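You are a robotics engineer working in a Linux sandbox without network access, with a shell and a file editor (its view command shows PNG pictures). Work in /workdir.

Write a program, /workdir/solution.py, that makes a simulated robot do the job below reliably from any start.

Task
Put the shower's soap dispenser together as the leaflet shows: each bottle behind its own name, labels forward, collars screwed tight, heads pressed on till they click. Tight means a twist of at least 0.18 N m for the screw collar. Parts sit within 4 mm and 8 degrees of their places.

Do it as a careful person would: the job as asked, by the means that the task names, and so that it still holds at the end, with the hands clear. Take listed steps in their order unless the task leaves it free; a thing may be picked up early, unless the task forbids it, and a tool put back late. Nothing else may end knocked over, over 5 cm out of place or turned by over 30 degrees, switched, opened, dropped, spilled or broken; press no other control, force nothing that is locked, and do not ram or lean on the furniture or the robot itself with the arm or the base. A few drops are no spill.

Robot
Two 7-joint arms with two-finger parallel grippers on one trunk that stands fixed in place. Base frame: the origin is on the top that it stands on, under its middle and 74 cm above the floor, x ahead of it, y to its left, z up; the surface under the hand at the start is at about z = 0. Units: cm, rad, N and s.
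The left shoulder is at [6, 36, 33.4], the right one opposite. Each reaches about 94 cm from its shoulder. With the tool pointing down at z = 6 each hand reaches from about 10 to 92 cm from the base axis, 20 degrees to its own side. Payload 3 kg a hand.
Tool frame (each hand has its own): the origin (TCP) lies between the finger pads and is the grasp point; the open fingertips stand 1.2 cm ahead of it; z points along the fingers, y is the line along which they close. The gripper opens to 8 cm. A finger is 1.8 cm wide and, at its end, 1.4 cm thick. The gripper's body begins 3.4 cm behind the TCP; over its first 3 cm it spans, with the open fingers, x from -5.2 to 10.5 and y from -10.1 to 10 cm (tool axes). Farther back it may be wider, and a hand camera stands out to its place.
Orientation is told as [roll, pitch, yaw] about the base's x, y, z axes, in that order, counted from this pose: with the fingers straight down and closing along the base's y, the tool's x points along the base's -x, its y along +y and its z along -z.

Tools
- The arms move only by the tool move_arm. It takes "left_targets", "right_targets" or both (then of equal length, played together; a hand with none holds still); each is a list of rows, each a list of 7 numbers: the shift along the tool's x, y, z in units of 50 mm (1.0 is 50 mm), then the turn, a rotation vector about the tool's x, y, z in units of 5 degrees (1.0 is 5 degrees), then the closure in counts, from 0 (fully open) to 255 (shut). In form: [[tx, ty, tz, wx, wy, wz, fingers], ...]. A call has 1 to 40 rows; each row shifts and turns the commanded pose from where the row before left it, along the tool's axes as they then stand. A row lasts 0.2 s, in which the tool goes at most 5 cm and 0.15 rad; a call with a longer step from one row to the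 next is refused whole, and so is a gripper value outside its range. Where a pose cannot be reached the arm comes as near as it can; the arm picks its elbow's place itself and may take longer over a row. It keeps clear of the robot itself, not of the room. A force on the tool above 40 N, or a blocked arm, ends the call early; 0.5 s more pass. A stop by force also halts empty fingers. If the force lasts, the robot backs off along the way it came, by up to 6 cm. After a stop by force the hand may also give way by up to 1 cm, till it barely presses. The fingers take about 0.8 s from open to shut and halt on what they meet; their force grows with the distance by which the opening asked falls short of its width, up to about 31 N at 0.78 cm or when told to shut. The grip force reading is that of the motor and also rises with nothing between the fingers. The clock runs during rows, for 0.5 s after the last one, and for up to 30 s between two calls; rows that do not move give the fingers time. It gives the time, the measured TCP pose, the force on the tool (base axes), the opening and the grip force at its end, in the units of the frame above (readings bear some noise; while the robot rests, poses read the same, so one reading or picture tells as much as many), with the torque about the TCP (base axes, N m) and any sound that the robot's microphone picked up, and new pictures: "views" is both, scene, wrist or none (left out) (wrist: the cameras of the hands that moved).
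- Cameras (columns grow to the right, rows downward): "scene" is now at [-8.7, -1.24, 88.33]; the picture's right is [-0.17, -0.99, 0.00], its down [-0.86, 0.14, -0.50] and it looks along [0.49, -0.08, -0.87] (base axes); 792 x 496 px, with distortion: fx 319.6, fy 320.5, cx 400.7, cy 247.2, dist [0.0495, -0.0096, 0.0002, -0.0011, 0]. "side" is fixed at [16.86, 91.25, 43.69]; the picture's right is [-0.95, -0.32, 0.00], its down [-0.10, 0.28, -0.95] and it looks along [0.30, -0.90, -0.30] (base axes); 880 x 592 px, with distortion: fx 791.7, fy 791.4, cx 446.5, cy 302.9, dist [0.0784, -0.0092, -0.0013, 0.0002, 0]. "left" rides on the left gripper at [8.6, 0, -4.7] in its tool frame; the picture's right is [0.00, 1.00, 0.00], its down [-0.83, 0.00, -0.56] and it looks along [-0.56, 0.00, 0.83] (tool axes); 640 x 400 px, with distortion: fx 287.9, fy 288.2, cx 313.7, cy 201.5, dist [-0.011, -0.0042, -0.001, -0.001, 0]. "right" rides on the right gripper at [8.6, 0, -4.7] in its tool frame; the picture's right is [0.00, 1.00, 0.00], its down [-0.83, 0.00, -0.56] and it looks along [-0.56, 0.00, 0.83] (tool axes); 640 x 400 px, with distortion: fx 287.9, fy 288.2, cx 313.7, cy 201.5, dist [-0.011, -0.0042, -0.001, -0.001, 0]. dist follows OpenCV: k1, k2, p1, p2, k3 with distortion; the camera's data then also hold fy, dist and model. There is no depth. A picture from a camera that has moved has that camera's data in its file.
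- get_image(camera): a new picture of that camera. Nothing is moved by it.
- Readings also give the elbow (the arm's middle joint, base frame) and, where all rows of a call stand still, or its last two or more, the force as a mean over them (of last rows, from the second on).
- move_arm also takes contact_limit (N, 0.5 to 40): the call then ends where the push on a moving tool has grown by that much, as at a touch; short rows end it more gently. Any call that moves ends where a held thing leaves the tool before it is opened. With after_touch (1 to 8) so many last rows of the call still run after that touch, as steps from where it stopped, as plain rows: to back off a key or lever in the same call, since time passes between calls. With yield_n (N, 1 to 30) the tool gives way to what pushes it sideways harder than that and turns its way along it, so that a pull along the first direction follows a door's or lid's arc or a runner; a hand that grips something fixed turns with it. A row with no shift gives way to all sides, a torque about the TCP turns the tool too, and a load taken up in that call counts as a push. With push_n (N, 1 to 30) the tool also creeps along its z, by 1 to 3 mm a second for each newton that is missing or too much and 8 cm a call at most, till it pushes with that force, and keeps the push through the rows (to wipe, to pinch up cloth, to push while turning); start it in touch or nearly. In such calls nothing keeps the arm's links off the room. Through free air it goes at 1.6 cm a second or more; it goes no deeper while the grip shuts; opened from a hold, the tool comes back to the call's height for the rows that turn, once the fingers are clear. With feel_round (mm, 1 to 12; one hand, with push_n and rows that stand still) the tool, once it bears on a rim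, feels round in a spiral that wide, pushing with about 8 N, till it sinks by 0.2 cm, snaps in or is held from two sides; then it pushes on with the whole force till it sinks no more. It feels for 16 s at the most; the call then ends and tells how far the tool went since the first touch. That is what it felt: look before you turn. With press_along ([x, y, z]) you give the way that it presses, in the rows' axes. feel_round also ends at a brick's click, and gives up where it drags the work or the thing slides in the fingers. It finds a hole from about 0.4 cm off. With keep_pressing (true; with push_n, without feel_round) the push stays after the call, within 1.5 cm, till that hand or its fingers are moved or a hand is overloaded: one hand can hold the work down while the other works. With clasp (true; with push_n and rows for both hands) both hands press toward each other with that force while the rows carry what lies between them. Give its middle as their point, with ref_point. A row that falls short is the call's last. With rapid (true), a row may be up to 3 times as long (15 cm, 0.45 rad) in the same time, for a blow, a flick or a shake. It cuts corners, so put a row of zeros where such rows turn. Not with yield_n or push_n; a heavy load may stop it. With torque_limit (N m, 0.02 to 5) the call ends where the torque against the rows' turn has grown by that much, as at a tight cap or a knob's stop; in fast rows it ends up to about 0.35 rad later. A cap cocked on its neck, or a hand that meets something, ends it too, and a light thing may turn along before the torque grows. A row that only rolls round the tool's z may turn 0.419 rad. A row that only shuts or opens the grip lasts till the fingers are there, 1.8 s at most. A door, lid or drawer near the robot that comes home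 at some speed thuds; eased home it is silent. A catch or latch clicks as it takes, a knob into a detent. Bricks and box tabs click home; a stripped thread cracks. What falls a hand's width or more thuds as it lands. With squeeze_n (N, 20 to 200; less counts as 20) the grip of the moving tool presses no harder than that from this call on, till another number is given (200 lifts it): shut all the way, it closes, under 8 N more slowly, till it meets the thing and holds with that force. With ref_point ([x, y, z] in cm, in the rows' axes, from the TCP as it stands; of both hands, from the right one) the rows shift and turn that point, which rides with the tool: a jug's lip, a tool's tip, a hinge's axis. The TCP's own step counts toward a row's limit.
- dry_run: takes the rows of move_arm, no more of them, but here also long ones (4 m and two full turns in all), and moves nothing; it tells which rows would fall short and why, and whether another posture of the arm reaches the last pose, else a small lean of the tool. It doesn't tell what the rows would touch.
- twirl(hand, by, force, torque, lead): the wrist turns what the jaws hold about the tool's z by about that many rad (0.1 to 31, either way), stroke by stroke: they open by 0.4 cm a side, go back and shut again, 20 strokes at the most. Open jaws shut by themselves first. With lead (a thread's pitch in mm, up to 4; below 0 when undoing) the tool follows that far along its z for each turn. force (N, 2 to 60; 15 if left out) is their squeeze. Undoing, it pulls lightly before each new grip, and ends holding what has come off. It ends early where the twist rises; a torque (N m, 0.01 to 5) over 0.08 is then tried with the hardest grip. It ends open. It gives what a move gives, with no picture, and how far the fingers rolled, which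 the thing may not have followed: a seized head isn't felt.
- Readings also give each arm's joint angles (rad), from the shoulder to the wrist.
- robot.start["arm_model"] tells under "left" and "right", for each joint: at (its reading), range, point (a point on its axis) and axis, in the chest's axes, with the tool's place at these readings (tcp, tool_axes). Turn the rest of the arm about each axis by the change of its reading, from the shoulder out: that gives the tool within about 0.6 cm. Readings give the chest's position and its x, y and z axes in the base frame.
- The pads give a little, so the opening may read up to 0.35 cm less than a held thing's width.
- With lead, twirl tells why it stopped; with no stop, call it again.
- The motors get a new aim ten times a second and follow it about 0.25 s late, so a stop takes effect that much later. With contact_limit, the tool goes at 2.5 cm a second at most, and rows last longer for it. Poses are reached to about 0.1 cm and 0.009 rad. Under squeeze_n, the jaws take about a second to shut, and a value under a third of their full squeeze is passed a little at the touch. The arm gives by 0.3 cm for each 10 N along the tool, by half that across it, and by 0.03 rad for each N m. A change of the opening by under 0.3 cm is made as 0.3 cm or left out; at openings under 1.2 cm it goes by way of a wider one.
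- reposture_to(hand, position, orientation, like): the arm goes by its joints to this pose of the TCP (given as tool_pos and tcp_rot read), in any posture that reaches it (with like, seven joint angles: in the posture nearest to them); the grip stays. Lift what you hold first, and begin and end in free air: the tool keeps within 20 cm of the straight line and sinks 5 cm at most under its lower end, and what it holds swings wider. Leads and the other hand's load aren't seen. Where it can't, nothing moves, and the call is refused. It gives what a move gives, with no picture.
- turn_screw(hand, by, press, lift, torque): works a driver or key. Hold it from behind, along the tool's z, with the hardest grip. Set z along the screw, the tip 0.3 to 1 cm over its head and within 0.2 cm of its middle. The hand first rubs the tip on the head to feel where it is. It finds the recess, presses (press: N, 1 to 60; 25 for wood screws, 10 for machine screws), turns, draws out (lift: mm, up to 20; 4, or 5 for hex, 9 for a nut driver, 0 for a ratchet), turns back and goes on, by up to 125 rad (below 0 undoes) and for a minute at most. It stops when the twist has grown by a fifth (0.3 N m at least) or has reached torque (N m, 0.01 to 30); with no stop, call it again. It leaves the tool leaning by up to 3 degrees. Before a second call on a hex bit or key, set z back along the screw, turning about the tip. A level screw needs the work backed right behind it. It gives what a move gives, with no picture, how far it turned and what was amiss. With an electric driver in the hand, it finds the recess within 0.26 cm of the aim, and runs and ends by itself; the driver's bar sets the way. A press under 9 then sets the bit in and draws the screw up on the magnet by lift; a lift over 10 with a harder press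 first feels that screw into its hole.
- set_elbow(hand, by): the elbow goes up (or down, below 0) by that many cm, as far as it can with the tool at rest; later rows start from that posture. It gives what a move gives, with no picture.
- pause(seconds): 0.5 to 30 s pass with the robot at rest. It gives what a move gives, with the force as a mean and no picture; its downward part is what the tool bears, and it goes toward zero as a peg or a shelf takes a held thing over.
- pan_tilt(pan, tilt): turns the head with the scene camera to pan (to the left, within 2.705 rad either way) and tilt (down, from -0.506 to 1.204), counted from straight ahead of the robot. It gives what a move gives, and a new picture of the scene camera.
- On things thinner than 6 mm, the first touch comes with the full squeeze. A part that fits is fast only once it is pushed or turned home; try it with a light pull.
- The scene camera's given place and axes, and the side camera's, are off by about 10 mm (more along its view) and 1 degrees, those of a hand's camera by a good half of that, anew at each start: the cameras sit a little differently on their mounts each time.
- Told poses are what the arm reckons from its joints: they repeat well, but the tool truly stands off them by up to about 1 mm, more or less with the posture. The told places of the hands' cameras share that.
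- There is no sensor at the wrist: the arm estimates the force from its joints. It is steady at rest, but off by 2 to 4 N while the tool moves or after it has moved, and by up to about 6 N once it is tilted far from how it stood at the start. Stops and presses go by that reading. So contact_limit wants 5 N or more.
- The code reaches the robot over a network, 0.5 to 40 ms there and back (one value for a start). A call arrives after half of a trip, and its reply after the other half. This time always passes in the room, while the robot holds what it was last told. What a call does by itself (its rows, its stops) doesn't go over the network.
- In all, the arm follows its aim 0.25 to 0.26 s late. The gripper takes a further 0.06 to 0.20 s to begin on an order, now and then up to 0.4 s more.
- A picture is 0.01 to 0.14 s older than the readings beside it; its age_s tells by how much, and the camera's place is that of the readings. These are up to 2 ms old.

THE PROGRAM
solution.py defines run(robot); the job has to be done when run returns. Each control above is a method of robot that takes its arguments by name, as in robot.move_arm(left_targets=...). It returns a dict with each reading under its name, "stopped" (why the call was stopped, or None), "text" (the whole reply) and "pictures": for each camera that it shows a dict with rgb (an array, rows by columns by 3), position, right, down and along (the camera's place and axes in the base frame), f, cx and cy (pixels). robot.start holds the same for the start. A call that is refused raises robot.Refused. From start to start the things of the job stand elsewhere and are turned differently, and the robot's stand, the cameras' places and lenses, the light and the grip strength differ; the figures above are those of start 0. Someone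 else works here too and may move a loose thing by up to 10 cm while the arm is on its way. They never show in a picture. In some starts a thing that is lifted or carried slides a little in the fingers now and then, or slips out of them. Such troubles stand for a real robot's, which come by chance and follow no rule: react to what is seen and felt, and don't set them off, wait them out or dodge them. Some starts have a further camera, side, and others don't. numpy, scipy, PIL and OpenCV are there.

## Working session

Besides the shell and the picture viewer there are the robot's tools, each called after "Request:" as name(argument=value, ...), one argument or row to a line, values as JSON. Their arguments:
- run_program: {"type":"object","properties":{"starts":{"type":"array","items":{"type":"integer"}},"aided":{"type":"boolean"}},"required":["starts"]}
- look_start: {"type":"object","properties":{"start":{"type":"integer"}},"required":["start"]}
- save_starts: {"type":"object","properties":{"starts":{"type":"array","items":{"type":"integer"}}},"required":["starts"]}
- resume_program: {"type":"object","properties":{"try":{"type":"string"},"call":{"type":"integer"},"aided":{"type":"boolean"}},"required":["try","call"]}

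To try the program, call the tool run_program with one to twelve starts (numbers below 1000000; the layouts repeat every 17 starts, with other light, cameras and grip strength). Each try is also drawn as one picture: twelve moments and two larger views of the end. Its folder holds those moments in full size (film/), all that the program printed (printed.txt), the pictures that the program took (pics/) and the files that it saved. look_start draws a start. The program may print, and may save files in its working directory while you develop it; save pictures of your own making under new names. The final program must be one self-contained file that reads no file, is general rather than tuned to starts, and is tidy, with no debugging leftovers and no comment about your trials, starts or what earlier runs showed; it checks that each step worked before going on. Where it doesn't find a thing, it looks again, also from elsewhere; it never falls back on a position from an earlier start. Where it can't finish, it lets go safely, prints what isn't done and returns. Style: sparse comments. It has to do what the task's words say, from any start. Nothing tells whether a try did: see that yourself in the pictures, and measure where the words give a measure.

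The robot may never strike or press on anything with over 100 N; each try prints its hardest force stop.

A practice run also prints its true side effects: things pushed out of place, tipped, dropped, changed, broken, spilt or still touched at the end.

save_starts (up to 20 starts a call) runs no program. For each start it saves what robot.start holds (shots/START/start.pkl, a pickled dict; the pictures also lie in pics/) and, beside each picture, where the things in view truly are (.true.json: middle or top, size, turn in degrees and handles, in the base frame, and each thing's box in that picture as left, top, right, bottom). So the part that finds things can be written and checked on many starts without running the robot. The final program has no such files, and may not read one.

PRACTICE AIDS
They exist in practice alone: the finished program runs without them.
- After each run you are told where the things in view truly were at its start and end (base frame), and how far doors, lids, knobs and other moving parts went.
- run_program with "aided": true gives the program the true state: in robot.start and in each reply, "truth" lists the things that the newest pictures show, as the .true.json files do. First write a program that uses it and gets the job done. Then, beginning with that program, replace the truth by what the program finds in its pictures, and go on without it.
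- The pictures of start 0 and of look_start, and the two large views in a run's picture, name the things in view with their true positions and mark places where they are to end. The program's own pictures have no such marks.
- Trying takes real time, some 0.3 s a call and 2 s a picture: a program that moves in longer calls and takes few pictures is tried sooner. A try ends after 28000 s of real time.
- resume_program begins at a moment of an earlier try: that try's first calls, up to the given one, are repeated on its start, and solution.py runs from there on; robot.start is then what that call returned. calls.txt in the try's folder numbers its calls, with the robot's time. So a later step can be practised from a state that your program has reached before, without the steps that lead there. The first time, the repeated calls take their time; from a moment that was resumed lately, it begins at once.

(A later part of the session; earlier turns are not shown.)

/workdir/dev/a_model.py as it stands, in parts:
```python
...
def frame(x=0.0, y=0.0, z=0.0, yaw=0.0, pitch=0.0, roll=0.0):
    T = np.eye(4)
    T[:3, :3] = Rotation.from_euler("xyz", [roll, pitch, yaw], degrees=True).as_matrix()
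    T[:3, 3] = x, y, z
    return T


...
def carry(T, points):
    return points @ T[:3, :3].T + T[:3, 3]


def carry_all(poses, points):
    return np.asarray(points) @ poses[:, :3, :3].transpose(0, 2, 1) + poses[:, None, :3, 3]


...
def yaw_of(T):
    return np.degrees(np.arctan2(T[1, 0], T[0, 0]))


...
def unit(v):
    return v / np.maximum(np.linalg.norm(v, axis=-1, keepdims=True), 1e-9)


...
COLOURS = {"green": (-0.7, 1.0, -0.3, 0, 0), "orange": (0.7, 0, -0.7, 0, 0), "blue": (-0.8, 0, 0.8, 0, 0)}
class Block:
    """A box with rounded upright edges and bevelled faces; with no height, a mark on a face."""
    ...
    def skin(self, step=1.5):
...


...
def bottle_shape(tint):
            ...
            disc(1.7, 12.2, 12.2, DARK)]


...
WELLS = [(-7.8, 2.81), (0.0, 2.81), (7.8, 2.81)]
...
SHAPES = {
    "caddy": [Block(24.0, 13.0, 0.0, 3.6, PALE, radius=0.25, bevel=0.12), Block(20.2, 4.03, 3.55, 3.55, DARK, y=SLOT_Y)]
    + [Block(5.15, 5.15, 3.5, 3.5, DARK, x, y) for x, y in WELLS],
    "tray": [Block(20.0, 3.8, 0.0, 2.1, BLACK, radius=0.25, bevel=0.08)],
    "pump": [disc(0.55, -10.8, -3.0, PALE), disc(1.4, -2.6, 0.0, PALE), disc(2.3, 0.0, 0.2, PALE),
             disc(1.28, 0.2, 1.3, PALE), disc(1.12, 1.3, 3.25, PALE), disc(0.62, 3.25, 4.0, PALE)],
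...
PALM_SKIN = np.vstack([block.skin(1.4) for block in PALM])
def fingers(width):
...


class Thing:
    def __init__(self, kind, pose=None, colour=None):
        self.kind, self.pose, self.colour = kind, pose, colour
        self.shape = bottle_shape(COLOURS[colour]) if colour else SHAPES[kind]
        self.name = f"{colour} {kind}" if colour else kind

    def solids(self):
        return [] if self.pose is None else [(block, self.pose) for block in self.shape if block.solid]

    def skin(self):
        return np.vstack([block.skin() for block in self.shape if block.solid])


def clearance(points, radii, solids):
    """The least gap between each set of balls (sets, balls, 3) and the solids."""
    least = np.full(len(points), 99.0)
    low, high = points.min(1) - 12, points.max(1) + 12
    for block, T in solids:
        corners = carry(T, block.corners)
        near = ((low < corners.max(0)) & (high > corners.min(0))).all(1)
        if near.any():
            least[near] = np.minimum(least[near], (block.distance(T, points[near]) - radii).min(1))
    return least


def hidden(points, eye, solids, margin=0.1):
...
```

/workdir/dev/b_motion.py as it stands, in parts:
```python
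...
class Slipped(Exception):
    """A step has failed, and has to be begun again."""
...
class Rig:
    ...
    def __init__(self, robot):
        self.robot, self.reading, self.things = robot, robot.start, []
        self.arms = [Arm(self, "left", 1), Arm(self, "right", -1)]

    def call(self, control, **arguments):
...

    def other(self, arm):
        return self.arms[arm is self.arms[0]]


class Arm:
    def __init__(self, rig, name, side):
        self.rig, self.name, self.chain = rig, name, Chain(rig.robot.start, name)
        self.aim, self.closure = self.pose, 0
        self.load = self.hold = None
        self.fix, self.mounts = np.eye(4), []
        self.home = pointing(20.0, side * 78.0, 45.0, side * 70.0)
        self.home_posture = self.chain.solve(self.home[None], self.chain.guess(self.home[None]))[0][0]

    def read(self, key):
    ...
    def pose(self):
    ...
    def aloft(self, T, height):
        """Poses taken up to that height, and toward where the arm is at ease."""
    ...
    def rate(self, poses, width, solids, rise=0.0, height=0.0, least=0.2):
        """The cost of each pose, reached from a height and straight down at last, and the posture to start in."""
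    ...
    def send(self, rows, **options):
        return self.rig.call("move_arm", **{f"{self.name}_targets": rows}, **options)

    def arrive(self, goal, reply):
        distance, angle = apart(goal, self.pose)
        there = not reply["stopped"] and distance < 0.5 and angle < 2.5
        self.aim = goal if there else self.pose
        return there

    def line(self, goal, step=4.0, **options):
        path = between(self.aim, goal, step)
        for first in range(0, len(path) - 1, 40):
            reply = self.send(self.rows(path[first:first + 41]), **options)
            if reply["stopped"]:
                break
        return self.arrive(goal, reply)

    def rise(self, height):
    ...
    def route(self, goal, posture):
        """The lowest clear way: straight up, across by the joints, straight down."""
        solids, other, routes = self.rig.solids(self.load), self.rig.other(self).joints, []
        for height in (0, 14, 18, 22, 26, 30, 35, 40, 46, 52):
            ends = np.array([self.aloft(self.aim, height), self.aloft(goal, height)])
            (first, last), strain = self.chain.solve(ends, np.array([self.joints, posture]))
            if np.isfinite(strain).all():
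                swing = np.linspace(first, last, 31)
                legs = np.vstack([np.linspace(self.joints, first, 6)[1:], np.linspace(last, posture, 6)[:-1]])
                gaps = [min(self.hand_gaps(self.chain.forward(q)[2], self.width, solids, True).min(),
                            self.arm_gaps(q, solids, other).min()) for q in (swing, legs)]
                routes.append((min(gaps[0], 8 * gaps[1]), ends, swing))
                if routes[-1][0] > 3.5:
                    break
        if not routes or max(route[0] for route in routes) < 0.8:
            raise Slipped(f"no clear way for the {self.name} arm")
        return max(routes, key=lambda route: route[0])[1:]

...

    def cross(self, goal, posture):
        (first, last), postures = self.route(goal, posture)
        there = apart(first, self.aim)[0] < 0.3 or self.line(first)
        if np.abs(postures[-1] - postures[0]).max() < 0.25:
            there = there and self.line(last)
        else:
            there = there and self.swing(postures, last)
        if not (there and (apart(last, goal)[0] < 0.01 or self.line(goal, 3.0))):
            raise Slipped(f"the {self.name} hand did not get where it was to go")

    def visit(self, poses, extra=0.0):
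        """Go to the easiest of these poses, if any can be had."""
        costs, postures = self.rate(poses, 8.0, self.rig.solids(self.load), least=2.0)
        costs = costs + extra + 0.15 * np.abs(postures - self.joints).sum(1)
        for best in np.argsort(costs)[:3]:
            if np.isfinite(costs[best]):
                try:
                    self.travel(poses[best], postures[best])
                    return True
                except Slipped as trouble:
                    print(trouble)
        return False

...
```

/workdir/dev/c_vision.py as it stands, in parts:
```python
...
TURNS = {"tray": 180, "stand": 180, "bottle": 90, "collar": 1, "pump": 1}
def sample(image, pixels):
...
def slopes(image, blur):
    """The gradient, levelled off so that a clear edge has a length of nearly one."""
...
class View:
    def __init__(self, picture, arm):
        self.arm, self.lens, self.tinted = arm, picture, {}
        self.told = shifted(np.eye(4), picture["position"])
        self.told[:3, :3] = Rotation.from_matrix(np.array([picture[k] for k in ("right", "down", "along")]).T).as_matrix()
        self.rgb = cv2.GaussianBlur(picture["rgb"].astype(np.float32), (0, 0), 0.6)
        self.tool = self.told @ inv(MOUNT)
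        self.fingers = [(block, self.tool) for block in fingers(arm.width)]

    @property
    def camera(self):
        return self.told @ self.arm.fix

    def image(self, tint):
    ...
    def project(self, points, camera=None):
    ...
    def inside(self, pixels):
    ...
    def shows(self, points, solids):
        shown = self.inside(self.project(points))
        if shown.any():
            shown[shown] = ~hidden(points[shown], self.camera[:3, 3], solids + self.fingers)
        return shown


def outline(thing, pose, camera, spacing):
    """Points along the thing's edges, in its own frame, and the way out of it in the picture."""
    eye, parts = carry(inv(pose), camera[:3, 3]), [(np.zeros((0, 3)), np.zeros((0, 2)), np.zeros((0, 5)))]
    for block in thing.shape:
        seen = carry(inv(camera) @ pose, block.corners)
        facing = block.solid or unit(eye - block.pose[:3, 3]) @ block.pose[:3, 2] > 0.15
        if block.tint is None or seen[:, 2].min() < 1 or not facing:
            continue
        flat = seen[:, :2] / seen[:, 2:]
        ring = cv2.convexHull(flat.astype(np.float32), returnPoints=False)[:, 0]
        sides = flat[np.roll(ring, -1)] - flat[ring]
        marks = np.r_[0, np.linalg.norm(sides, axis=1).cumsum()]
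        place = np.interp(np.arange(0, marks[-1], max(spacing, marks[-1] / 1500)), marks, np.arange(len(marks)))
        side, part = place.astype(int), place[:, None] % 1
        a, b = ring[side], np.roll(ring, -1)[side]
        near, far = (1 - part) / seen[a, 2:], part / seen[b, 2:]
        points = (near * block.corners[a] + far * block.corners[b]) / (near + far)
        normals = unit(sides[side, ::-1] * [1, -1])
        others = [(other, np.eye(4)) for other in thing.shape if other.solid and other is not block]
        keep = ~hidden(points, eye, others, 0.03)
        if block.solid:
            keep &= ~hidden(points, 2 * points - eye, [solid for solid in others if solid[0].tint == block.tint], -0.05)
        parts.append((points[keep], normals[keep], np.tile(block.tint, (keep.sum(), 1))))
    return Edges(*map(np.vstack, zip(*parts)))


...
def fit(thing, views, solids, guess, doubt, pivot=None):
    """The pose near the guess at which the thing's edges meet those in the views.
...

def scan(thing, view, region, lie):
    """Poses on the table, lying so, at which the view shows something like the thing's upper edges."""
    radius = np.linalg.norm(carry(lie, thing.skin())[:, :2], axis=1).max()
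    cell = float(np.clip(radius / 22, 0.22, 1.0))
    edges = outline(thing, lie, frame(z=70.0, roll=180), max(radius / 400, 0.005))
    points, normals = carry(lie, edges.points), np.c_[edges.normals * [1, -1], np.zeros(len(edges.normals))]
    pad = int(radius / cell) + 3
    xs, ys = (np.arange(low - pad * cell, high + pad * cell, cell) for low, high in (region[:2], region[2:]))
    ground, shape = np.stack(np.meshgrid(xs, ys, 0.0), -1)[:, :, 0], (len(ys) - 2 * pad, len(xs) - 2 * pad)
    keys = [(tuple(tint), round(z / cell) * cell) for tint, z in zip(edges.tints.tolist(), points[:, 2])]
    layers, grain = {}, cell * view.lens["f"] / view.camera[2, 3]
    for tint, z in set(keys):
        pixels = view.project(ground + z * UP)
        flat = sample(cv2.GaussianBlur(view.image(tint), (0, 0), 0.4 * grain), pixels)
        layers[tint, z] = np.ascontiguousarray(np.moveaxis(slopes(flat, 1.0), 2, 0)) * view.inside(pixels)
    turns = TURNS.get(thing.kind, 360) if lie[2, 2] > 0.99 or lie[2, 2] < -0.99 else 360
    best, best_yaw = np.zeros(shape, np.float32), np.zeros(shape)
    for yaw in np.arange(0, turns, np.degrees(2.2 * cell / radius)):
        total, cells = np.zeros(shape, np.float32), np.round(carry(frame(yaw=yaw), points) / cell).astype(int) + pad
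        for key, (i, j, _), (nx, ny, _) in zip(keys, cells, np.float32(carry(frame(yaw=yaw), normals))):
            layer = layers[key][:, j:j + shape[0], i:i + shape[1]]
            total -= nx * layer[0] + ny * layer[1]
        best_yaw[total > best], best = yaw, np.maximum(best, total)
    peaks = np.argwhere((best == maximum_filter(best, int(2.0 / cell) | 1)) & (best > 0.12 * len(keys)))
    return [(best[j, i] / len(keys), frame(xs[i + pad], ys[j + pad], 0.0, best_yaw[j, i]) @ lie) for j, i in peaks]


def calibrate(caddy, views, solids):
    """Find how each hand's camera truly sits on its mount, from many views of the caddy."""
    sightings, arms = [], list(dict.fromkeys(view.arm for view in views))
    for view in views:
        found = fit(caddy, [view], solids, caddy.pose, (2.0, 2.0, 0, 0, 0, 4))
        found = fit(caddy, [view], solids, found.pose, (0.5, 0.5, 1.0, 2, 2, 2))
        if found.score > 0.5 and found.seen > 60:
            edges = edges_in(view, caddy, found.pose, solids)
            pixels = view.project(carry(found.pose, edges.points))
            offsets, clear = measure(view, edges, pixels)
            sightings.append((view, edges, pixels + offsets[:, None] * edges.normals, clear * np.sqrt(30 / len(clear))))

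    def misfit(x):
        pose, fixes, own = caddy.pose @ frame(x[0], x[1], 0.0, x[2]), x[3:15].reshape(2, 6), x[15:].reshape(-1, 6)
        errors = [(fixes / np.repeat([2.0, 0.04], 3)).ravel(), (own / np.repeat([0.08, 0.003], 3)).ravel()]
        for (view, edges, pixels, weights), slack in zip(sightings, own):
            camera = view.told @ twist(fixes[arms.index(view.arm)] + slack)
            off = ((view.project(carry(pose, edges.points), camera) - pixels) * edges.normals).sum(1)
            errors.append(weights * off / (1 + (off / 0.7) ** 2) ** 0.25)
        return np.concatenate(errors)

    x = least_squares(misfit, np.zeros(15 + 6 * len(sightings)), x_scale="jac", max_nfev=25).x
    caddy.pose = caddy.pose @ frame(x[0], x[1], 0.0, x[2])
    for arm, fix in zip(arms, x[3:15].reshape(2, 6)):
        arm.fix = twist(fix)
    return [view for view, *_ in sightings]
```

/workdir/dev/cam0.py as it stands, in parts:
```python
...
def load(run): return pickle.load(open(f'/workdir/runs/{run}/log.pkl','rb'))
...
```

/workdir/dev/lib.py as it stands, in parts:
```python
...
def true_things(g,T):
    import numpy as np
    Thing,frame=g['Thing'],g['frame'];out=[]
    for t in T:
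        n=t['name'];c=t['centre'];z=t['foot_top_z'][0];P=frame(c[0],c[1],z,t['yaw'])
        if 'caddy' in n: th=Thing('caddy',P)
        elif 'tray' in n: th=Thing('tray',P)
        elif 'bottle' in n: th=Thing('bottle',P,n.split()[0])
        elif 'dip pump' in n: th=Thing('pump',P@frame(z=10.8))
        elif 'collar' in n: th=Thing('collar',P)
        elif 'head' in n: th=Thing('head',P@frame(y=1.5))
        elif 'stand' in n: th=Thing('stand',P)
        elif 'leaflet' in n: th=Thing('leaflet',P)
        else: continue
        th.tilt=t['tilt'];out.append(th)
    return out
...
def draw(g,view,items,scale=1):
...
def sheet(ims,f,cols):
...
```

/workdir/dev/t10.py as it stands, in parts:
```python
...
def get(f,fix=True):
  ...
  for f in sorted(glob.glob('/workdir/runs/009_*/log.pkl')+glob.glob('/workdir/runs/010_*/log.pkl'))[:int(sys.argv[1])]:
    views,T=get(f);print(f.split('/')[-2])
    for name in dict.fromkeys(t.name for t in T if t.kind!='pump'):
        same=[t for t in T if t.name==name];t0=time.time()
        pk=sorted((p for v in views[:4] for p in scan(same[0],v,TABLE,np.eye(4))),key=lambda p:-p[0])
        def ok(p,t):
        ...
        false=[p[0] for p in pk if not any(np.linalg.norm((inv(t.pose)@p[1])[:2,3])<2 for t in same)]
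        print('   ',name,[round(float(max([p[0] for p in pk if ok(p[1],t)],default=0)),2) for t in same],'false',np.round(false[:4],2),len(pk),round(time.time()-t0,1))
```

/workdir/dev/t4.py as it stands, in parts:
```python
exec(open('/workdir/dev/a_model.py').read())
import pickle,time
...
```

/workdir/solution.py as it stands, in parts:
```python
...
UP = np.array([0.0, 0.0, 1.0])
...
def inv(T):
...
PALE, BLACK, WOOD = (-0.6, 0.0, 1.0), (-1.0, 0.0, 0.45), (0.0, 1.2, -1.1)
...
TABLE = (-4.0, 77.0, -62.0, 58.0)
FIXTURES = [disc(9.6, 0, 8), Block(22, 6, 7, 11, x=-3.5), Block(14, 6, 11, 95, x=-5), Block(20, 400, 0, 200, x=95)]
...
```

```bash
cd /workdir/dev && python - <<'E'
s=open('c_vision.py').read()
a=s.index('def scan(');b=s.index('def calibrate(')
new='''def scan(thing, views, region, lie):
    """Poses on the table, lying so, at which the views show something like the thing's upper edges."""
    radius = np.linalg.norm(carry(lie, thing.skin())[:, :2], axis=1).max()
    cell = float(np.clip(radius / 22, 0.22, 1.0))
    edges = outline(thing, lie, frame(z=70.0, roll=180), max(radius / 400, 0.005))
    points, normals = carry(lie, edges.points), np.c_[edges.normals * [1, -1], np.zeros(len(edges.normals))]
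    pad = int(radius / cell) + 3
    xs, ys = (np.arange(low - pad * cell, high + pad * cell, cell) for low, high in (region[:2], region[2:]))
    ground, shape = np.stack(np.meshgrid(xs, ys, 0.0), -1)[:, :, 0], (len(ys) - 2 * pad, len(xs) - 2 * pad)
    keys, layers = [(tuple(tint), round(z / cell) * cell) for tint, z in zip(edges.tints.tolist(), points[:, 2])], {}
    for tint, z in set(keys):
        total, count = 0.0, 0.0
        for view in views:
            pixels, grain = view.project(ground + z * UP), cell * view.lens["f"] / view.camera[2, 3]
            flat = sample(cv2.GaussianBlur(view.image(tint), (0, 0), 0.4 * grain), pixels)
            shown = view.inside(pixels) * sample(view.free, pixels)
            total, count = total + np.moveaxis(slopes(flat, 1.0), 2, 0) * shown, count + shown
        layers[tint, z] = np.ascontiguousarray(total / np.maximum(count, 1), np.float32)
    turns = TURNS.get(thing.kind, 360) if abs(lie[2, 2]) > 0.99 else 360
    best, best_yaw = np.zeros(shape, np.float32), np.zeros(shape)
    for yaw in np.arange(0, turns, np.degrees(2.2 * cell / radius)):
        total, cells = np.zeros(shape, np.float32), np.round(carry(frame(yaw=yaw), points) / cell).astype(int) + pad
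        for key, (i, j, _), (nx, ny, _) in zip(keys, cells, np.float32(carry(frame(yaw=yaw), normals))):
            layer = layers[key][:, j:j + shape[0], i:i + shape[1]]
            total -= nx * layer[0] + ny * layer[1]
        best_yaw[total > best], best = yaw, np.maximum(best, total)
    peaks = np.argwhere((best == maximum_filter(best, int(2.0 / cell) | 1)) & (best > 0.12 * len(keys)))
    return [(best[j, i] / len(keys), frame(xs[i + pad], ys[j + pad], 0.0, best_yaw[j, i]) @ lie) for j, i in peaks]


'''
s=s[:a]+new+s[b:]
s=s.replace('''        self.fingers = [(block, self.tool) for block in fingers(arm.width)]
''','''        self.fingers = [(block, self.tool) for block in fingers(arm.width)]
        self.free = np.ones(self.rgb.shape[:2], np.float32)
        for block, T in self.fingers:
            cv2.fillConvexPoly(self.free, cv2.convexHull(self.project(carry(T, block.corners)).astype(np.int32)), 0.0)
''')
open('c_vision.py','w').write(s)
s=open('t10.py').read()
s=s.replace("pk=sorted((p for v in views[:4] for p in scan(same[0],v,TABLE,np.eye(4))),key=lambda p:-p[0])","pk=sorted(scan(same[0],views[:4] if name in('leaflet','caddy') else views,TABLE,np.eye(4)),key=lambda p:-p[0])")
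s=s.replace("print('   ',name,[","print(name[:6],[").replace("'false',np.round(false[:4],2),len(pk),round(time.time()-t0,1))","np.round(false[0],2),end=' ')").replace("print(f.split('/')[-2])","print('\\n',f.split('/')[-2][-2:],end=' ')")
open('t10.py','w').write(s)
E
time python t10.py 14
```

```text
 t1 caddy [0.55] 0.42 tray [0.84] 0.53 green  [0.75] 0.66 orange [0.73] 0.33 blue b [0.83] 0.77 collar [0.9, 0.83, 0.9] 0.41 head [0.6, 0.63, 0.63] 0.63 leafle [0.34] 0.37 stand [0.72] 0.46 
 15 caddy [0.63] 0.44 tray [0.88] 0.54 green  [0.73] 0.53 orange [0.57] 0.33 blue b [0.67] 0.7 collar [0.92, 0.9, 0.9] 0.34 head [0.65, 0.61, 0.67] 0.66 leafle [0.42] 0.37 stand [0.66] 0.41 
 17 caddy [0.73] 0.5 tray [0.85] 0.48 green  [0.77] 0.56 orange [0.71] 0.27 blue b [0.75] 0.75 collar [0.89, 0.87, 0.93] 0.35 head [0.6, 0.74, 0.7] 0.56 leafle [0.33] 0.42 stand [0.71] 0.46 
 19 caddy [0.68] 0.48 tray [0.88] 0.6 green  [0.74] 0.62 orange [0.66] 0.3 blue b [0.8] 0.67 collar [0.93, 0.93, 0.9] 0.58 head [0.6, 0.69, 0.65] 0.68 leafle [0.37] 0.41 stand [0.68] 0.43 
 20 caddy [0.76] 0.52 tray [0.86] 0.54 green  [0.74] 0.64 orange [0.7] 0.37 blue b [0.82] 0.75 collar [0.92, 0.92, 0.91] 0.34 head [0.6, 0.63, 0.58] 0.68 leafle [0.37] 0.41 stand [0.56] 0.37 
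 21 caddy [0.61] 0.44 tray [0.88] 0.66 green  [0.62] 0.6 orange [0.73] 0.36 blue b [0.79] 0.6 collar [0.92, 0.87, 0.87] 0.38 head [0.65, 0.66, 0.61] 0.67 leafle [0.4] 0.6 stand [0.73] 0.5 
 22 caddy [0.61] 0.49 tray [0.92] 0.46 green  [0.76] 0.59 orange [0.63] 0.33 blue b [0.82] 0.72 collar [0.88, 0.92, 0.83] 0.34 head [0.6, 0.62, 0.62] 0.61 leafle [0.0] 0.4 stand [0.47] 0.41 
 23 caddy [0.65] 0.49 tray [0.88] 0.69 green  [0.73] 0.55 orange [0.67] 0.35 blue b [0.72] 0.7 collar [0.93, 0.9, 0.87] 0.65 head [0.6, 0.62, 0.57] 0.6 leafle [0.35] 0.33 stand [0.51] 0.4 
 24 caddy [0.68] 0.51 tray [0.83] 0.61 green  [0.76] 0.45 orange [0.63] 0.34 blue b [0.71] 0.74 collar [0.93, 0.92, 0.91] 0.42 head [0.64, 0.67, 0.6] 0.59 leafle [0.34] 0.44 stand [0.62] 0.39 
 25 caddy [0.65] 0.54 tray [0.85] 0.42 green  [0.73] 0.63 orange [0.72] 0.41 blue b [0.82] 0.6 collar [0.9, 0.86, 0.89] 0.36 head [0.63, 0.6, 0.56] 0.67 leafle [0.37] 0.42 stand [0.74] 0.47 
 26 caddy [0.52] 0.45 tray [0.85] 0.57 green  [0.8] 0.55 orange [0.69] 0.32 blue b [0.74] 0.74 collar [0.81, 0.75, 0.9] 0.3 head [0.58, 0.58, 0.66] 0.68 leafle [0.34] 0.35 stand [0.63] 0.4 
 27 caddy [0.68] 0.43 tray [0.88] 0.52 green  [0.68] 0.63 orange [0.53] 0.37 blue b [0.83] 0.66 collar [0.89, 0.89, 0.87] 0.51 head [0.64, 0.57, 0.56] 0.67 leafle [0.27] 0.37 stand [0.68] 0.48 
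 28 caddy [0.66] 0.49 tray [0.88] 0.59 green  [0.72] 0.62 orange [0.71] 0.31 blue b [0.81] 0.65 collar [0.89, 0.41, 0.89] 0.63 head [0.6, 0.6, 0.62] 0.62 leafle [0.39] 0.43 stand [0.71] 0.51 
 29 caddy [0.67] 0.45 tray [0.86] 0.53 green  [0.8] 0.6 orange [0.68] 0.3 blue b [0.78] 0.75 collar [0.91, 0.87, 0.92] 0.38 head [0.66, 0.63, 0.67] 0.56 leafle [0.36] 0.39 stand [0.64] 0.41 
real	1m7.457s
user	1m8.443s
sys	0m1.150s
```

```bash
cd /workdir/dev && cat > t11.py <<'E'
from t10 import *
def on_table(thing,pose):
    p=carry(pose,thing.skin());low=p[p[:,2]<1]
    return (low[:,:2].min(0)>np.array(TABLE[::2])-3).all() and (low[:,:2].max(0)<np.array(TABLE[1::2])+3).all()
for f in sorted(glob.glob('/workdir/runs/009_*/log.pkl')+glob.glob('/workdir/runs/010_*/log.pkl'))[:int(sys.argv[1])]:
    print('\n',f.split('/')[-2][-2:],end=' ')
    views0,T=get(f,False);views1,T=get(f);known=[(b,np.eye(4)) for b in FIXTURES]
    for name in ['caddy','leaflet','stand','orange bottle','green bottle','blue bottle','tray','collar','head']:
        same=[t for t in T if t.name==name];t0=time.time();th=same[0]
        views=views0[:4] if name in('leaflet','caddy') else views1
        pk=sorted(scan(th,views,TABLE,np.eye(4)),key=lambda p:-p[0])[:60]
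        P=np.array([p[1] for p in pk]);gap=clearance(carry_all(P,th.skin()),0.0,known)
        P=[p for p,g in zip(P,gap) if g>-.5 and on_table(th,p)][:8]
        res=[]
        for p in P:
            d=3 if name=='leaflet' else 1
            r=fit(th,views,known,p,(d,d,0,0,0,{'collar':0,'head':20,'leaflet':5}.get(name,8)))
            tn=TURNS.get(th.kind,360)
            good=any(np.linalg.norm((inv(t.pose)@r.pose)[:2,3])<2 and (tn==1 or abs((yaw_of(inv(t.pose)@r.pose)+tn/2)%tn-tn/2)<10) for t in same)
            res.append((good,round(float(r.score),2)))
        print(name[:4],min(sorted([s for g,s in res if g])[-len(same):]) if sum(g for g,s in res)>=len(same) else 'MISS',max([s for g,s in res if not g],default=0),end=' | ')
        known+=[s for t in same for s in t.solids()]
E
time python t11.py 14
```

```text
 t1 cadd 0.53 0.42 | leaf MISS 0.49 | stan 0.61 0.39 | oran 0.81 0.2 | gree 0.81 0.56 | blue 0.81 0.81 | tray 0.83 0.46 | coll 0.95 0.37 | head 0.81 0.0 | 
 15 cadd 0.48 0.31 | leaf 0.51 0.28 | stan 0.66 0.49 | oran 0.89 0.35 | gree 0.84 0.64 | blue 0.92 0.83 | tray 0.67 0.41 | coll 0.98 0.0 | head 0.84 0.0 | 
 17 cadd 0.73 0.43 | leaf 0.85 0.53 | stan 0.55 0.37 | oran 0.79 0.2 | gree 0.79 0.62 | blue 0.86 0.78 | tray 0.68 0.36 | coll 0.91 0.48 | head 0.82 0.0 | 
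 19 cadd 0.45 0.33 | leaf 0.51 0.3 | stan 0.84 0.39 | oran 0.87 0.48 | gree 0.78 0.59 | blue 0.83 0.75 | tray 0.83 0.45 | coll 0.98 0.0 | head 0.85 0.53 | 
 20 cadd 0.51 0.32 | leaf 0.55 0.31 | stan 0.77 0.51 | oran 0.83 0.2 | gree 0.83 0.67 | blue 0.9 0.9 | tray 0.79 0.36 | coll 0.96 0.62 | head MISS 0.36 | 
 21 cadd 0.4 0.29 | leaf 0.64 0.27 | stan 0.65 0.42 | oran 0.76 0.51 | gree 0.86 0.61 | blue 0.85 0.62 | tray 0.61 0.44 | coll 0.98 0.25 | head 0.78 0.49 | 
 22 cadd 0.67 0.47 | leaf 0.55 0.26 | stan 0.65 0.33 | oran 0.87 0.28 | gree 0.81 0.58 | blue 0.9 0.75 | tray 0.64 0.41 | coll 0.89 0.28 | head 0.88 0.51 | 
 23 cadd 0.36 0.32 | leaf 0.6 0.39 | stan 0.73 0.41 | oran 0.66 0.22 | gree 0.83 0.6 | blue 0.86 0.72 | tray 0.77 0.6 | coll 0.94 0.32 | head 0.87 0.51 | 
 24 cadd 0.64 0.41 | leaf 0.82 0.37 | stan 0.77 0.46 | oran 0.87 0.26 | gree 0.77 0.63 | blue 0.9 0.61 | tray 0.79 0.51 | coll 0.98 0.26 | head 0.85 0.38 | 
 25 cadd 0.38 0.32 | leaf 0.75 0.34 | stan 0.65 0.32 | Traceback (most recent call last):
  File "/workdir/dev/t11.py", line 17, in <module>
    r=fit(th,views,known,p,(d,d,0,0,0,{'collar':0,'head':20,'leaflet':5}.get(name,8)))
  File "c_vision", line 148, in fit
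  File "c_vision", line 123, in __init__
  File "c_vision", line 92, in edges_in
  File "c_vision", line 79, in outline
IndexError: index 32 is out of bounds for axis 0 with size 32

real	2m3.437s
user	2m10.024s
sys	0m1.707s
```

```bash
cd /workdir/dev && python - <<'E'
s=open('c_vision.py').read()
s=s.replace("np.arange(0, marks[-1], max(spacing, marks[-1] / 1500))","np.arange(0, 0.999 * marks[-1], max(spacing, marks[-1] / 1500))")
open('c_vision.py','w').write(s)
E
cat > t12.py <<'E'
from t10 import *
ims=[]
for f,name in [('009_start1','leaflet'),('010_start20','head'),('010_start20','blue bottle'),('009_start15','blue bottle')]:
    f=f'/workdir/runs/{f}/log.pkl';views,T=get(f)
    same=[t for t in T if t.name==name];th=same[0];known=[(b,np.eye(4)) for b in FIXTURES]+[s for t in T if t.kind in('caddy','stand') or (name=='head' and t.kind!='head') for s in t.solids()]
    print(name,[t.pose[:2,3].round(1) for t in same],[round(yaw_of(t.pose)) for t in same])
    pk=sorted(scan(th,views,TABLE,np.eye(4)),key=lambda p:-p[0])
    P=np.array([p[1] for p in pk]);gap=clearance(carry_all(P,th.skin()),0.0,known)
    for i in np.flatnonzero(gap>-.5)[:5]:
        r=fit(th,views,known,P[i],(1,1,0,0,0,15));print('  ',i,round(pk[i][0],2),r.pose[:2,3].round(1),round(yaw_of(r.pose)),round(r.score,2),r.seen)
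    if name=='leaflet': ims+=[draw(globals(),v,[(th,th.pose,[])]) for v in views[:4]]
sheet(ims,'/workdir/v/a.png',2)
E
python t12.py
```

```text
leaflet [array([62.1, 39.5])] [-91]
   1 0.37 [55.9 39.2] 89 0.22 581
   5 0.31 [62.2 39.7] 89 0.33 483
   11 0.28 [59.6 42.9] 72 0.16 565
   12 0.27 [56.8 45.5] 87 0.17 410
   17 0.26 [56.4 48.1] 88 0.21 332
head [array([18.2, -4.3]), array([ 14.9, -13.9]), array([ 13.2, -18.1])] [-70, -105, -87]
   0 0.68 [58.9 40.5] -159 0.0 0
   1 0.68 [66.6 57.9] -11 0.0 0
   2 0.67 [76.6  6.6] 180 0.27 42
   3 0.67 [76.6  4.3] 180 0.22 46
   5 0.66 [50.3 49.3] 174 0.0 0
blue bottle [array([42.4, 23.7])] [-84]
   0 0.82 [42.3 23.7] 5 0.9 615
   1 0.75 [38.7 35.9] 33 0.72 139
   3 0.37 [  7.6 -56.6] -4 0.14 93
   4 0.37 [64.9 29.1] 21 0.08 315
   6 0.32 [ 42.3 -24.5] 89 0.15 118
blue bottle [array([37.5, 33.5])] [116]
   0 0.7 [22.9 45.1] 46 0.52 248
   1 0.67 [37.6 33.5] 28 0.91 471
   2 0.37 [35.9 31.6] 67 0.24 584
   5 0.31 [67.8 23.2] 78 0.13 124
   6 0.29 [56.7 45. ] 41 0.17 163
```

View /workdir/v/a.png

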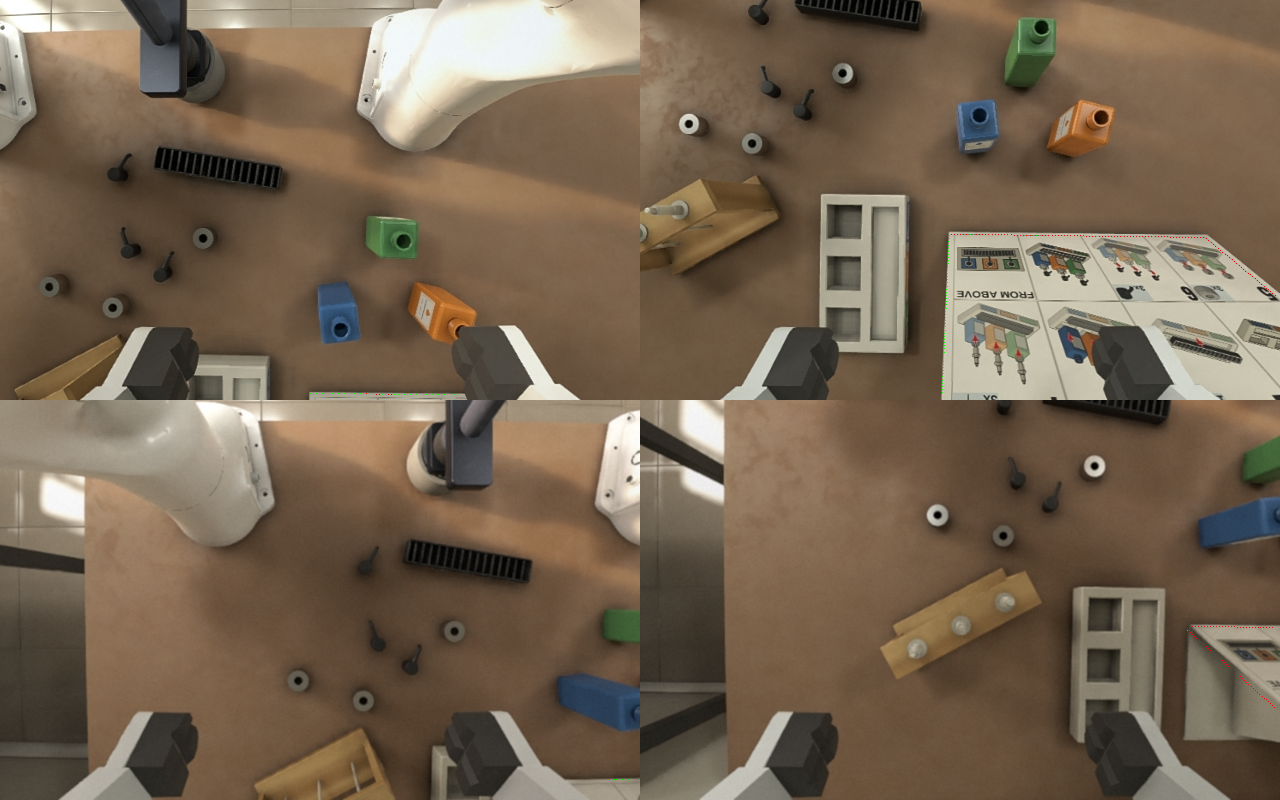

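```bash
cd /workdir/dev && python - <<'E'
s=open('a_model.py').read()
a=s.index('class Thing:');b=s.index('def clearance(')
s=s[:a]+'''class Thing:
    """A thing rides with its base (the caddy, the stand or an arm), if it has one. With no pose, it is lost."""

    def __init__(self, kind, colour=None):
        self.kind, self.colour, self.base, self.place = kind, colour, None, None
        self.shape = bottle_shape(COLOURS[colour]) if colour else SHAPES[kind]
        self.name = f"{colour} {kind}" if colour else kind
        self.skin = np.vstack([block.skin() for block in self.shape if block.solid])

    @property
    def pose(self):
        if self.base is None or self.place is None:
            return self.place
        return None if self.base.pose is None else self.base.pose @ self.place

    def set(self, pose, base=None):
        self.base, self.place = base, pose if base is None else inv(base.pose) @ pose

    def solids(self):
        pose = self.pose
        return [] if pose is None else [(block, pose) for block in self.shape if block.solid]


'''+s[b:]
open('a_model.py','w').write(s)

s=open('b_motion.py').read()
s=s.replace('.skin())','.skin)').replace('thing.skin()','thing.skin')
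s=s.replace("carry(self.hold, self.load.skin)","carry(self.load.place, self.load.skin)")
s=s.replace("        self.load = self.hold = None\n        self.fix, self.mounts = np.eye(4), []\n","        self.load, self.load_width, self.fix = None, 0.0, np.eye(4)\n")
s=s.replace('''    def other(self, arm):''','''    def unknown_height(self):
        """How high the things may reach whose places are not known."""
        return max([27.0 if thing.kind == "leaflet" else 18.6 for thing in self.things if thing.pose is None], default=0.0)

    def obstacles(self, *but):
        height = self.unknown_height()
        return self.solids(*but) + [(Block(84, 125, 0, height, x=40), np.eye(4))] * (height > 0)

    def other(self, arm):''')
s=s.replace('''        return self.rig.call("move_arm", **{f"{self.name}_targets": rows}, **options)
''','''        return self.rig.call("move_arm", **{f"{self.name}_targets": rows}, **options)

    def look(self):
        return View(self.send(2 * [[0.0] * 6 + [self.closure]], views="wrist")["pictures"][self.name], self)
''')
s=s.replace('''        self.aim = goal if there else self.pose
        return there
''','''        self.aim = goal if there else self.pose
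        self.check_load()
        return there

    def check_load(self):
        if self.load and self.width < self.load_width / 2:
            thing, self.load = self.load, None
            self.rig.last_seen[thing] = thing.pose
            thing.set(None)
            raise Slipped(f"the {thing.name} has slipped out of the {self.name} hand")
''')
s=s.replace("self.robot, self.reading, self.things = robot, robot.start, []","self.robot, self.reading, self.things, self.last_seen = robot, robot.start, [], {}")
s=s.replace("solids, other, routes = self.rig.solids(self.load),","solids, other, routes = self.rig.obstacles(self.load),")
s=s.replace("self.rate(poses, 8.0, self.rig.solids(self.load), least=2.0)","self.rate(poses, 8.0, self.rig.obstacles(self.load), least=2.0)")
s=s.replace('''    def cross(self, goal, posture):
''','''    def surface(self):
        """Come up from among things whose places are not known."""
        skin = np.vstack([PALM_SKIN, [0, 0, 1.5]] + ([carry(self.load.place, self.load.skin)] if self.load else []))
        lack = self.rig.unknown_height() + 3 - carry(self.aim, skin)[:, 2].min()
        if self.rig.unknown_height() and lack > 0:
            self.line(self.aloft(self.aim, self.aim[2, 3] + lack), 3.0)

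    def cross(self, goal, posture):
        self.surface()
''')
open('b_motion.py','w').write(s)

s=open('c_vision.py').read()
s=s.replace('thing.skin()','thing.skin')
s=s.replace("caddy.pose = caddy.pose @ frame(x[0], x[1], 0.0, x[2])","caddy.set(caddy.pose @ frame(x[0], x[1], 0.0, x[2]))")
s=s.replace('''            shown[shown] = ~hidden(points[shown], self.camera[:3, 3], solids + self.fingers)
        return shown
''','''            shown[shown] = ~hidden(points[shown], self.camera[:3, 3], solids + self.fingers)
        return shown

    def levels(self, face, xs, zs, solids):
        """How green, orange and blue a patch on a face is, if the view shows it. The face looks along its -y."""
        points = carry(face, np.array([(x, 0.0, z) for x in xs for z in zs]))
        shown = self.shows(points, solids)
        if shown.mean() > 0.4 and unit(self.camera[:3, 3] - points.mean(0)) @ -face[:3, 1] > 0.22:
            return np.array([sample(self.image(tint), self.project(points[shown])).mean() for tint in COLOURS.values()])
''')
open('c_vision.py','w').write(s)
s=open('lib.py').read()
s=s.replace("Thing,frame=g['Thing'],g['frame'];out=[]","frame=g['frame'];out=[]\n    def Thing(k,P,c=None):\n        t=g['Thing'](k,c);t.set(P);return t")
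open('lib.py','w').write(s)
E
cat > t13.py <<'E'
from t10 import *
np.set_printoptions(precision=2,suppress=True,linewidth=170)
lab=[];pl=[];top={}
for f in sorted(glob.glob('/workdir/runs/009_*/log.pkl')+glob.glob('/workdir/runs/010_*/log.pkl')):
    views,T=get(f);so=[s for t in T for s in t.solids()];un=0
    for t in T:
        if t.kind=='bottle':
            k=list(COLOURS).index(t.colour);n=0
            for v in views:
                l=v.levels(t.pose@frame(z=10.4,roll=-90),(-1.8,1.8),(-1.8,0,1.8),so)
                if l is not None: top.setdefault(t.colour,[]).append(l)
            for q in range(4):
                face=t.pose@frame(yaw=90*q)@frame(y=-2.5)
                for v in views:
                    a=v.levels(face,(-1.4,-.5,.5,1.4),(3.7,4.9,6.1,7.4),so);b=v.levels(face,(-1.4,0,1.4),(1.6,9.2),so)
                    if a is not None and b is not None: (lab if q==0 else pl).append(b[k]-a[k]);n+=q==0
            un+=n==0
    c=[t for t in T if t.kind=='caddy'][0];res=[]
    for v in views:
        L=[v.levels(c.pose@frame(x,-6.5),np.linspace(-2.8,2.8,15),(1.2,1.6,2.0,2.4),so) for x,_ in WELLS]
        if all(l is not None for l in L):
            sc=sorted((sum(L[i][p[i]] for i in range(3)),p) for p in permutations(range(3)));res.append((sc[-1][1]==(0,1,2),round(float(sc[-1][0]-sc[-2][0]),2)))
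    print(f[-11:-8],'label unseen',un,res)
print('label',np.percentile(lab,[0,2,10,50]),len(lab),'plain',np.percentile(pl,[50,90,98,100]),len(pl))
for k,v in top.items(): print(k,np.min(v,0),np.max(v,0))
E
python t13.py
```

```text
rt1 label unseen 1 []
t15 label unseen 2 [(True, 0.23)]
t17 label unseen 1 [(True, 0.32)]
t19 label unseen 1 [(True, 0.38)]
t20 label unseen 1 [(True, 0.25), (True, 0.22)]
t21 label unseen 1 [(True, 0.25)]
t22 label unseen 2 [(True, 0.33)]
t23 label unseen 2 []
t24 label unseen 2 []
t25 label unseen 1 [(True, 0.32)]
t26 label unseen 2 [(True, 0.31)]
t27 label unseen 1 [(True, 0.27), (True, 0.25)]
t28 label unseen 0 []
t29 label unseen 2 []
label [0.11 0.11 0.16 0.34] 45 plain [-0.02 -0.    0.03  0.11] 234
green [ 0.22 -0.05 -0.18] [0.43 0.16 0.05]
orange [-0.18  0.54 -1.01] [-0.08  0.88 -0.62]
blue [ 0.03 -0.54  0.21] [ 0.2  -0.18  0.61]
```

```bash
cd /workdir/dev && python - <<'E'
s=open('c_vision.py').read()
a=s.index('    def levels(');b=s.index('def outline(')
s=s[:a]+'''    def patch(self, face, xs, zs, solids):
        """The logs of red, green and blue on a face that looks along its -y, if the view shows it."""
        points = carry(face, np.array([(x, 0.0, z) for x in xs for z in zs]))
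        shown = self.shows(points, solids)
        if shown.mean() > 0.4 and unit(self.camera[:3, 3] - points.mean(0)) @ -face[:3, 1] > 0.22:
            return np.log(sample(self.rgb, self.project(points[shown])) + 20).mean(0)


'''+s[b:]
open('c_vision.py','w').write(s)
E
cat > t13.py <<'E'
from t10 import *
np.set_printoptions(precision=2,suppress=True,linewidth=170)
lab=[];pl=[];top={};HUES=np.array([(-0.6,1.2,-0.6),(0.35,-0.1,-0.25),(-0.6,-0.2,0.8)]);mm=[]
for f in sorted(glob.glob('/workdir/runs/009_*/log.pkl')+glob.glob('/workdir/runs/010_*/log.pkl')):
    views,T=get(f);so=[s for t in T for s in t.solids()];un=0
    for t in T:
        if t.kind=='bottle':
            k=list(COLOURS).index(t.colour);n=0
            for v in views:
                l=v.patch(t.pose@frame(z=10.4,roll=-90),(-1.8,1.8),(-1.8,0,1.8),so)
                if l is not None: h=HUES@l;top.setdefault(t.colour,[]).append(h[k]-np.delete(h,k).max())
            for q in range(4):
                face=t.pose@frame(yaw=90*q)@frame(y=-2.5)
                for v in views:
                    a=v.patch(face,(-1.4,-.5,.5,1.4),(3.7,4.9,6.1,7.4),so);b=v.patch(face,(-1.4,0,1.4),(1.6,9.2),so)
                    if a is not None and b is not None: (lab if q==0 else pl).append((1-np.ptp(a)/np.ptp(b),np.dot(a-b,PALE[:3])+a.min()-b.min()-.6*(a.max()-b.max())))
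    c=[t for t in T if t.kind=='caddy'][0]
    for v in views:
        L=[v.patch(c.pose@frame(x,-6.5),np.linspace(-2.8,2.8,15),(1.2,1.6,2.0,2.4),so) for x,_ in WELLS]
        if all(l is not None for l in L):
            sc=sorted((sum(HUES[p[i]]@L[i] for i in range(3)),p) for p in permutations(range(3)));mm.append((sc[-1][0]-sc[-2][0])*(1 if sc[-1][1]==(0,1,2) else -1))
print('label',np.percentile(lab,[0,2,10,50],axis=0).T,len(lab),'plain',np.percentile(pl,[50,90,98,100],axis=0).T,len(pl))
for k,v in top.items(): print(k,np.min(v,0),np.max(v,0))
print(np.array(mm))
E
python t13.py
```

```text
label [[-31.22 -10.48   0.33   0.57]
 [ -0.07  -0.03   0.24   0.43]] 45 plain [[-0.04 -0.01  0.08  0.17]
 [ 0.01  0.04  0.08  0.19]] 234
green 0.2831614017486577 0.5434249877929687
orange 0.14236910343170156 0.2777122735977177
blue 0.1703276634216313 0.47464838027954076
[0.25 0.31 0.36 0.33 0.29 0.25 0.32 0.32 0.31 0.27 0.25]
```

```bash
cd /workdir/dev && cat > t13.py <<'E'
from t10 import *
np.set_printoptions(precision=2,suppress=True,linewidth=170)
lab=[];pl=[];ims=[]
for f in sorted(glob.glob('/workdir/runs/009_*/log.pkl')+glob.glob('/workdir/runs/010_*/log.pkl')):
    views,T=get(f);so=[s for t in T for s in t.solids()];un=0
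    for t in T:
        if t.kind=='bottle':
            k=COLOURS[t.colour][:3]
            for q in range(4):
                face=t.pose@frame(yaw=90*q)@frame(y=-2.5)
                for v in views:
                    a=v.patch(face,(-1.4,-.5,.5,1.4),(3.7,4.9,6.1,7.4),so);b=v.patch(face,(-1.4,0,1.4),(1.6,9.2),so)
                    if a is not None and b is not None:
                        d=(a-b).min()-0*(a-b).max();e=(a-b)[b.argmin()]
                        (lab if q==0 else pl).append((e,np.ptp(b),np.ptp(a)))
                        if (q==0 and e<.33) or (q and e>.13):
                            c=v.project(carry(face,np.array([0,0,5.])));im=cv2.getRectSubPix(v.lens['rgb'][...,::-1].copy(),(100,100),tuple(map(float,c)));im=cv2.resize(im,None,fx=2,fy=2);cv2.putText(im,f'{q} {e:.2f}',(2,15),0,.6,(255,255,0));ims.append(im)
print('label',np.percentile(lab,[0,2,10,50],axis=0).T,len(lab),'plain',np.percentile(pl,[0,50,90,98,100],axis=0).T,len(pl))
sheet(ims,'/workdir/v/a.png',6)
E
python t13.py
```

```text
label [[0.4  0.4  0.44 0.71]
 [0.01 0.03 0.23 0.46]
 [0.02 0.02 0.07 0.22]] 45 plain [[-0.07  0.06  0.14  0.18  0.24]
 [ 0.09  0.49  1.23  1.32  1.35]
 [ 0.13  0.51  1.26  1.34  1.37]] 234
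```

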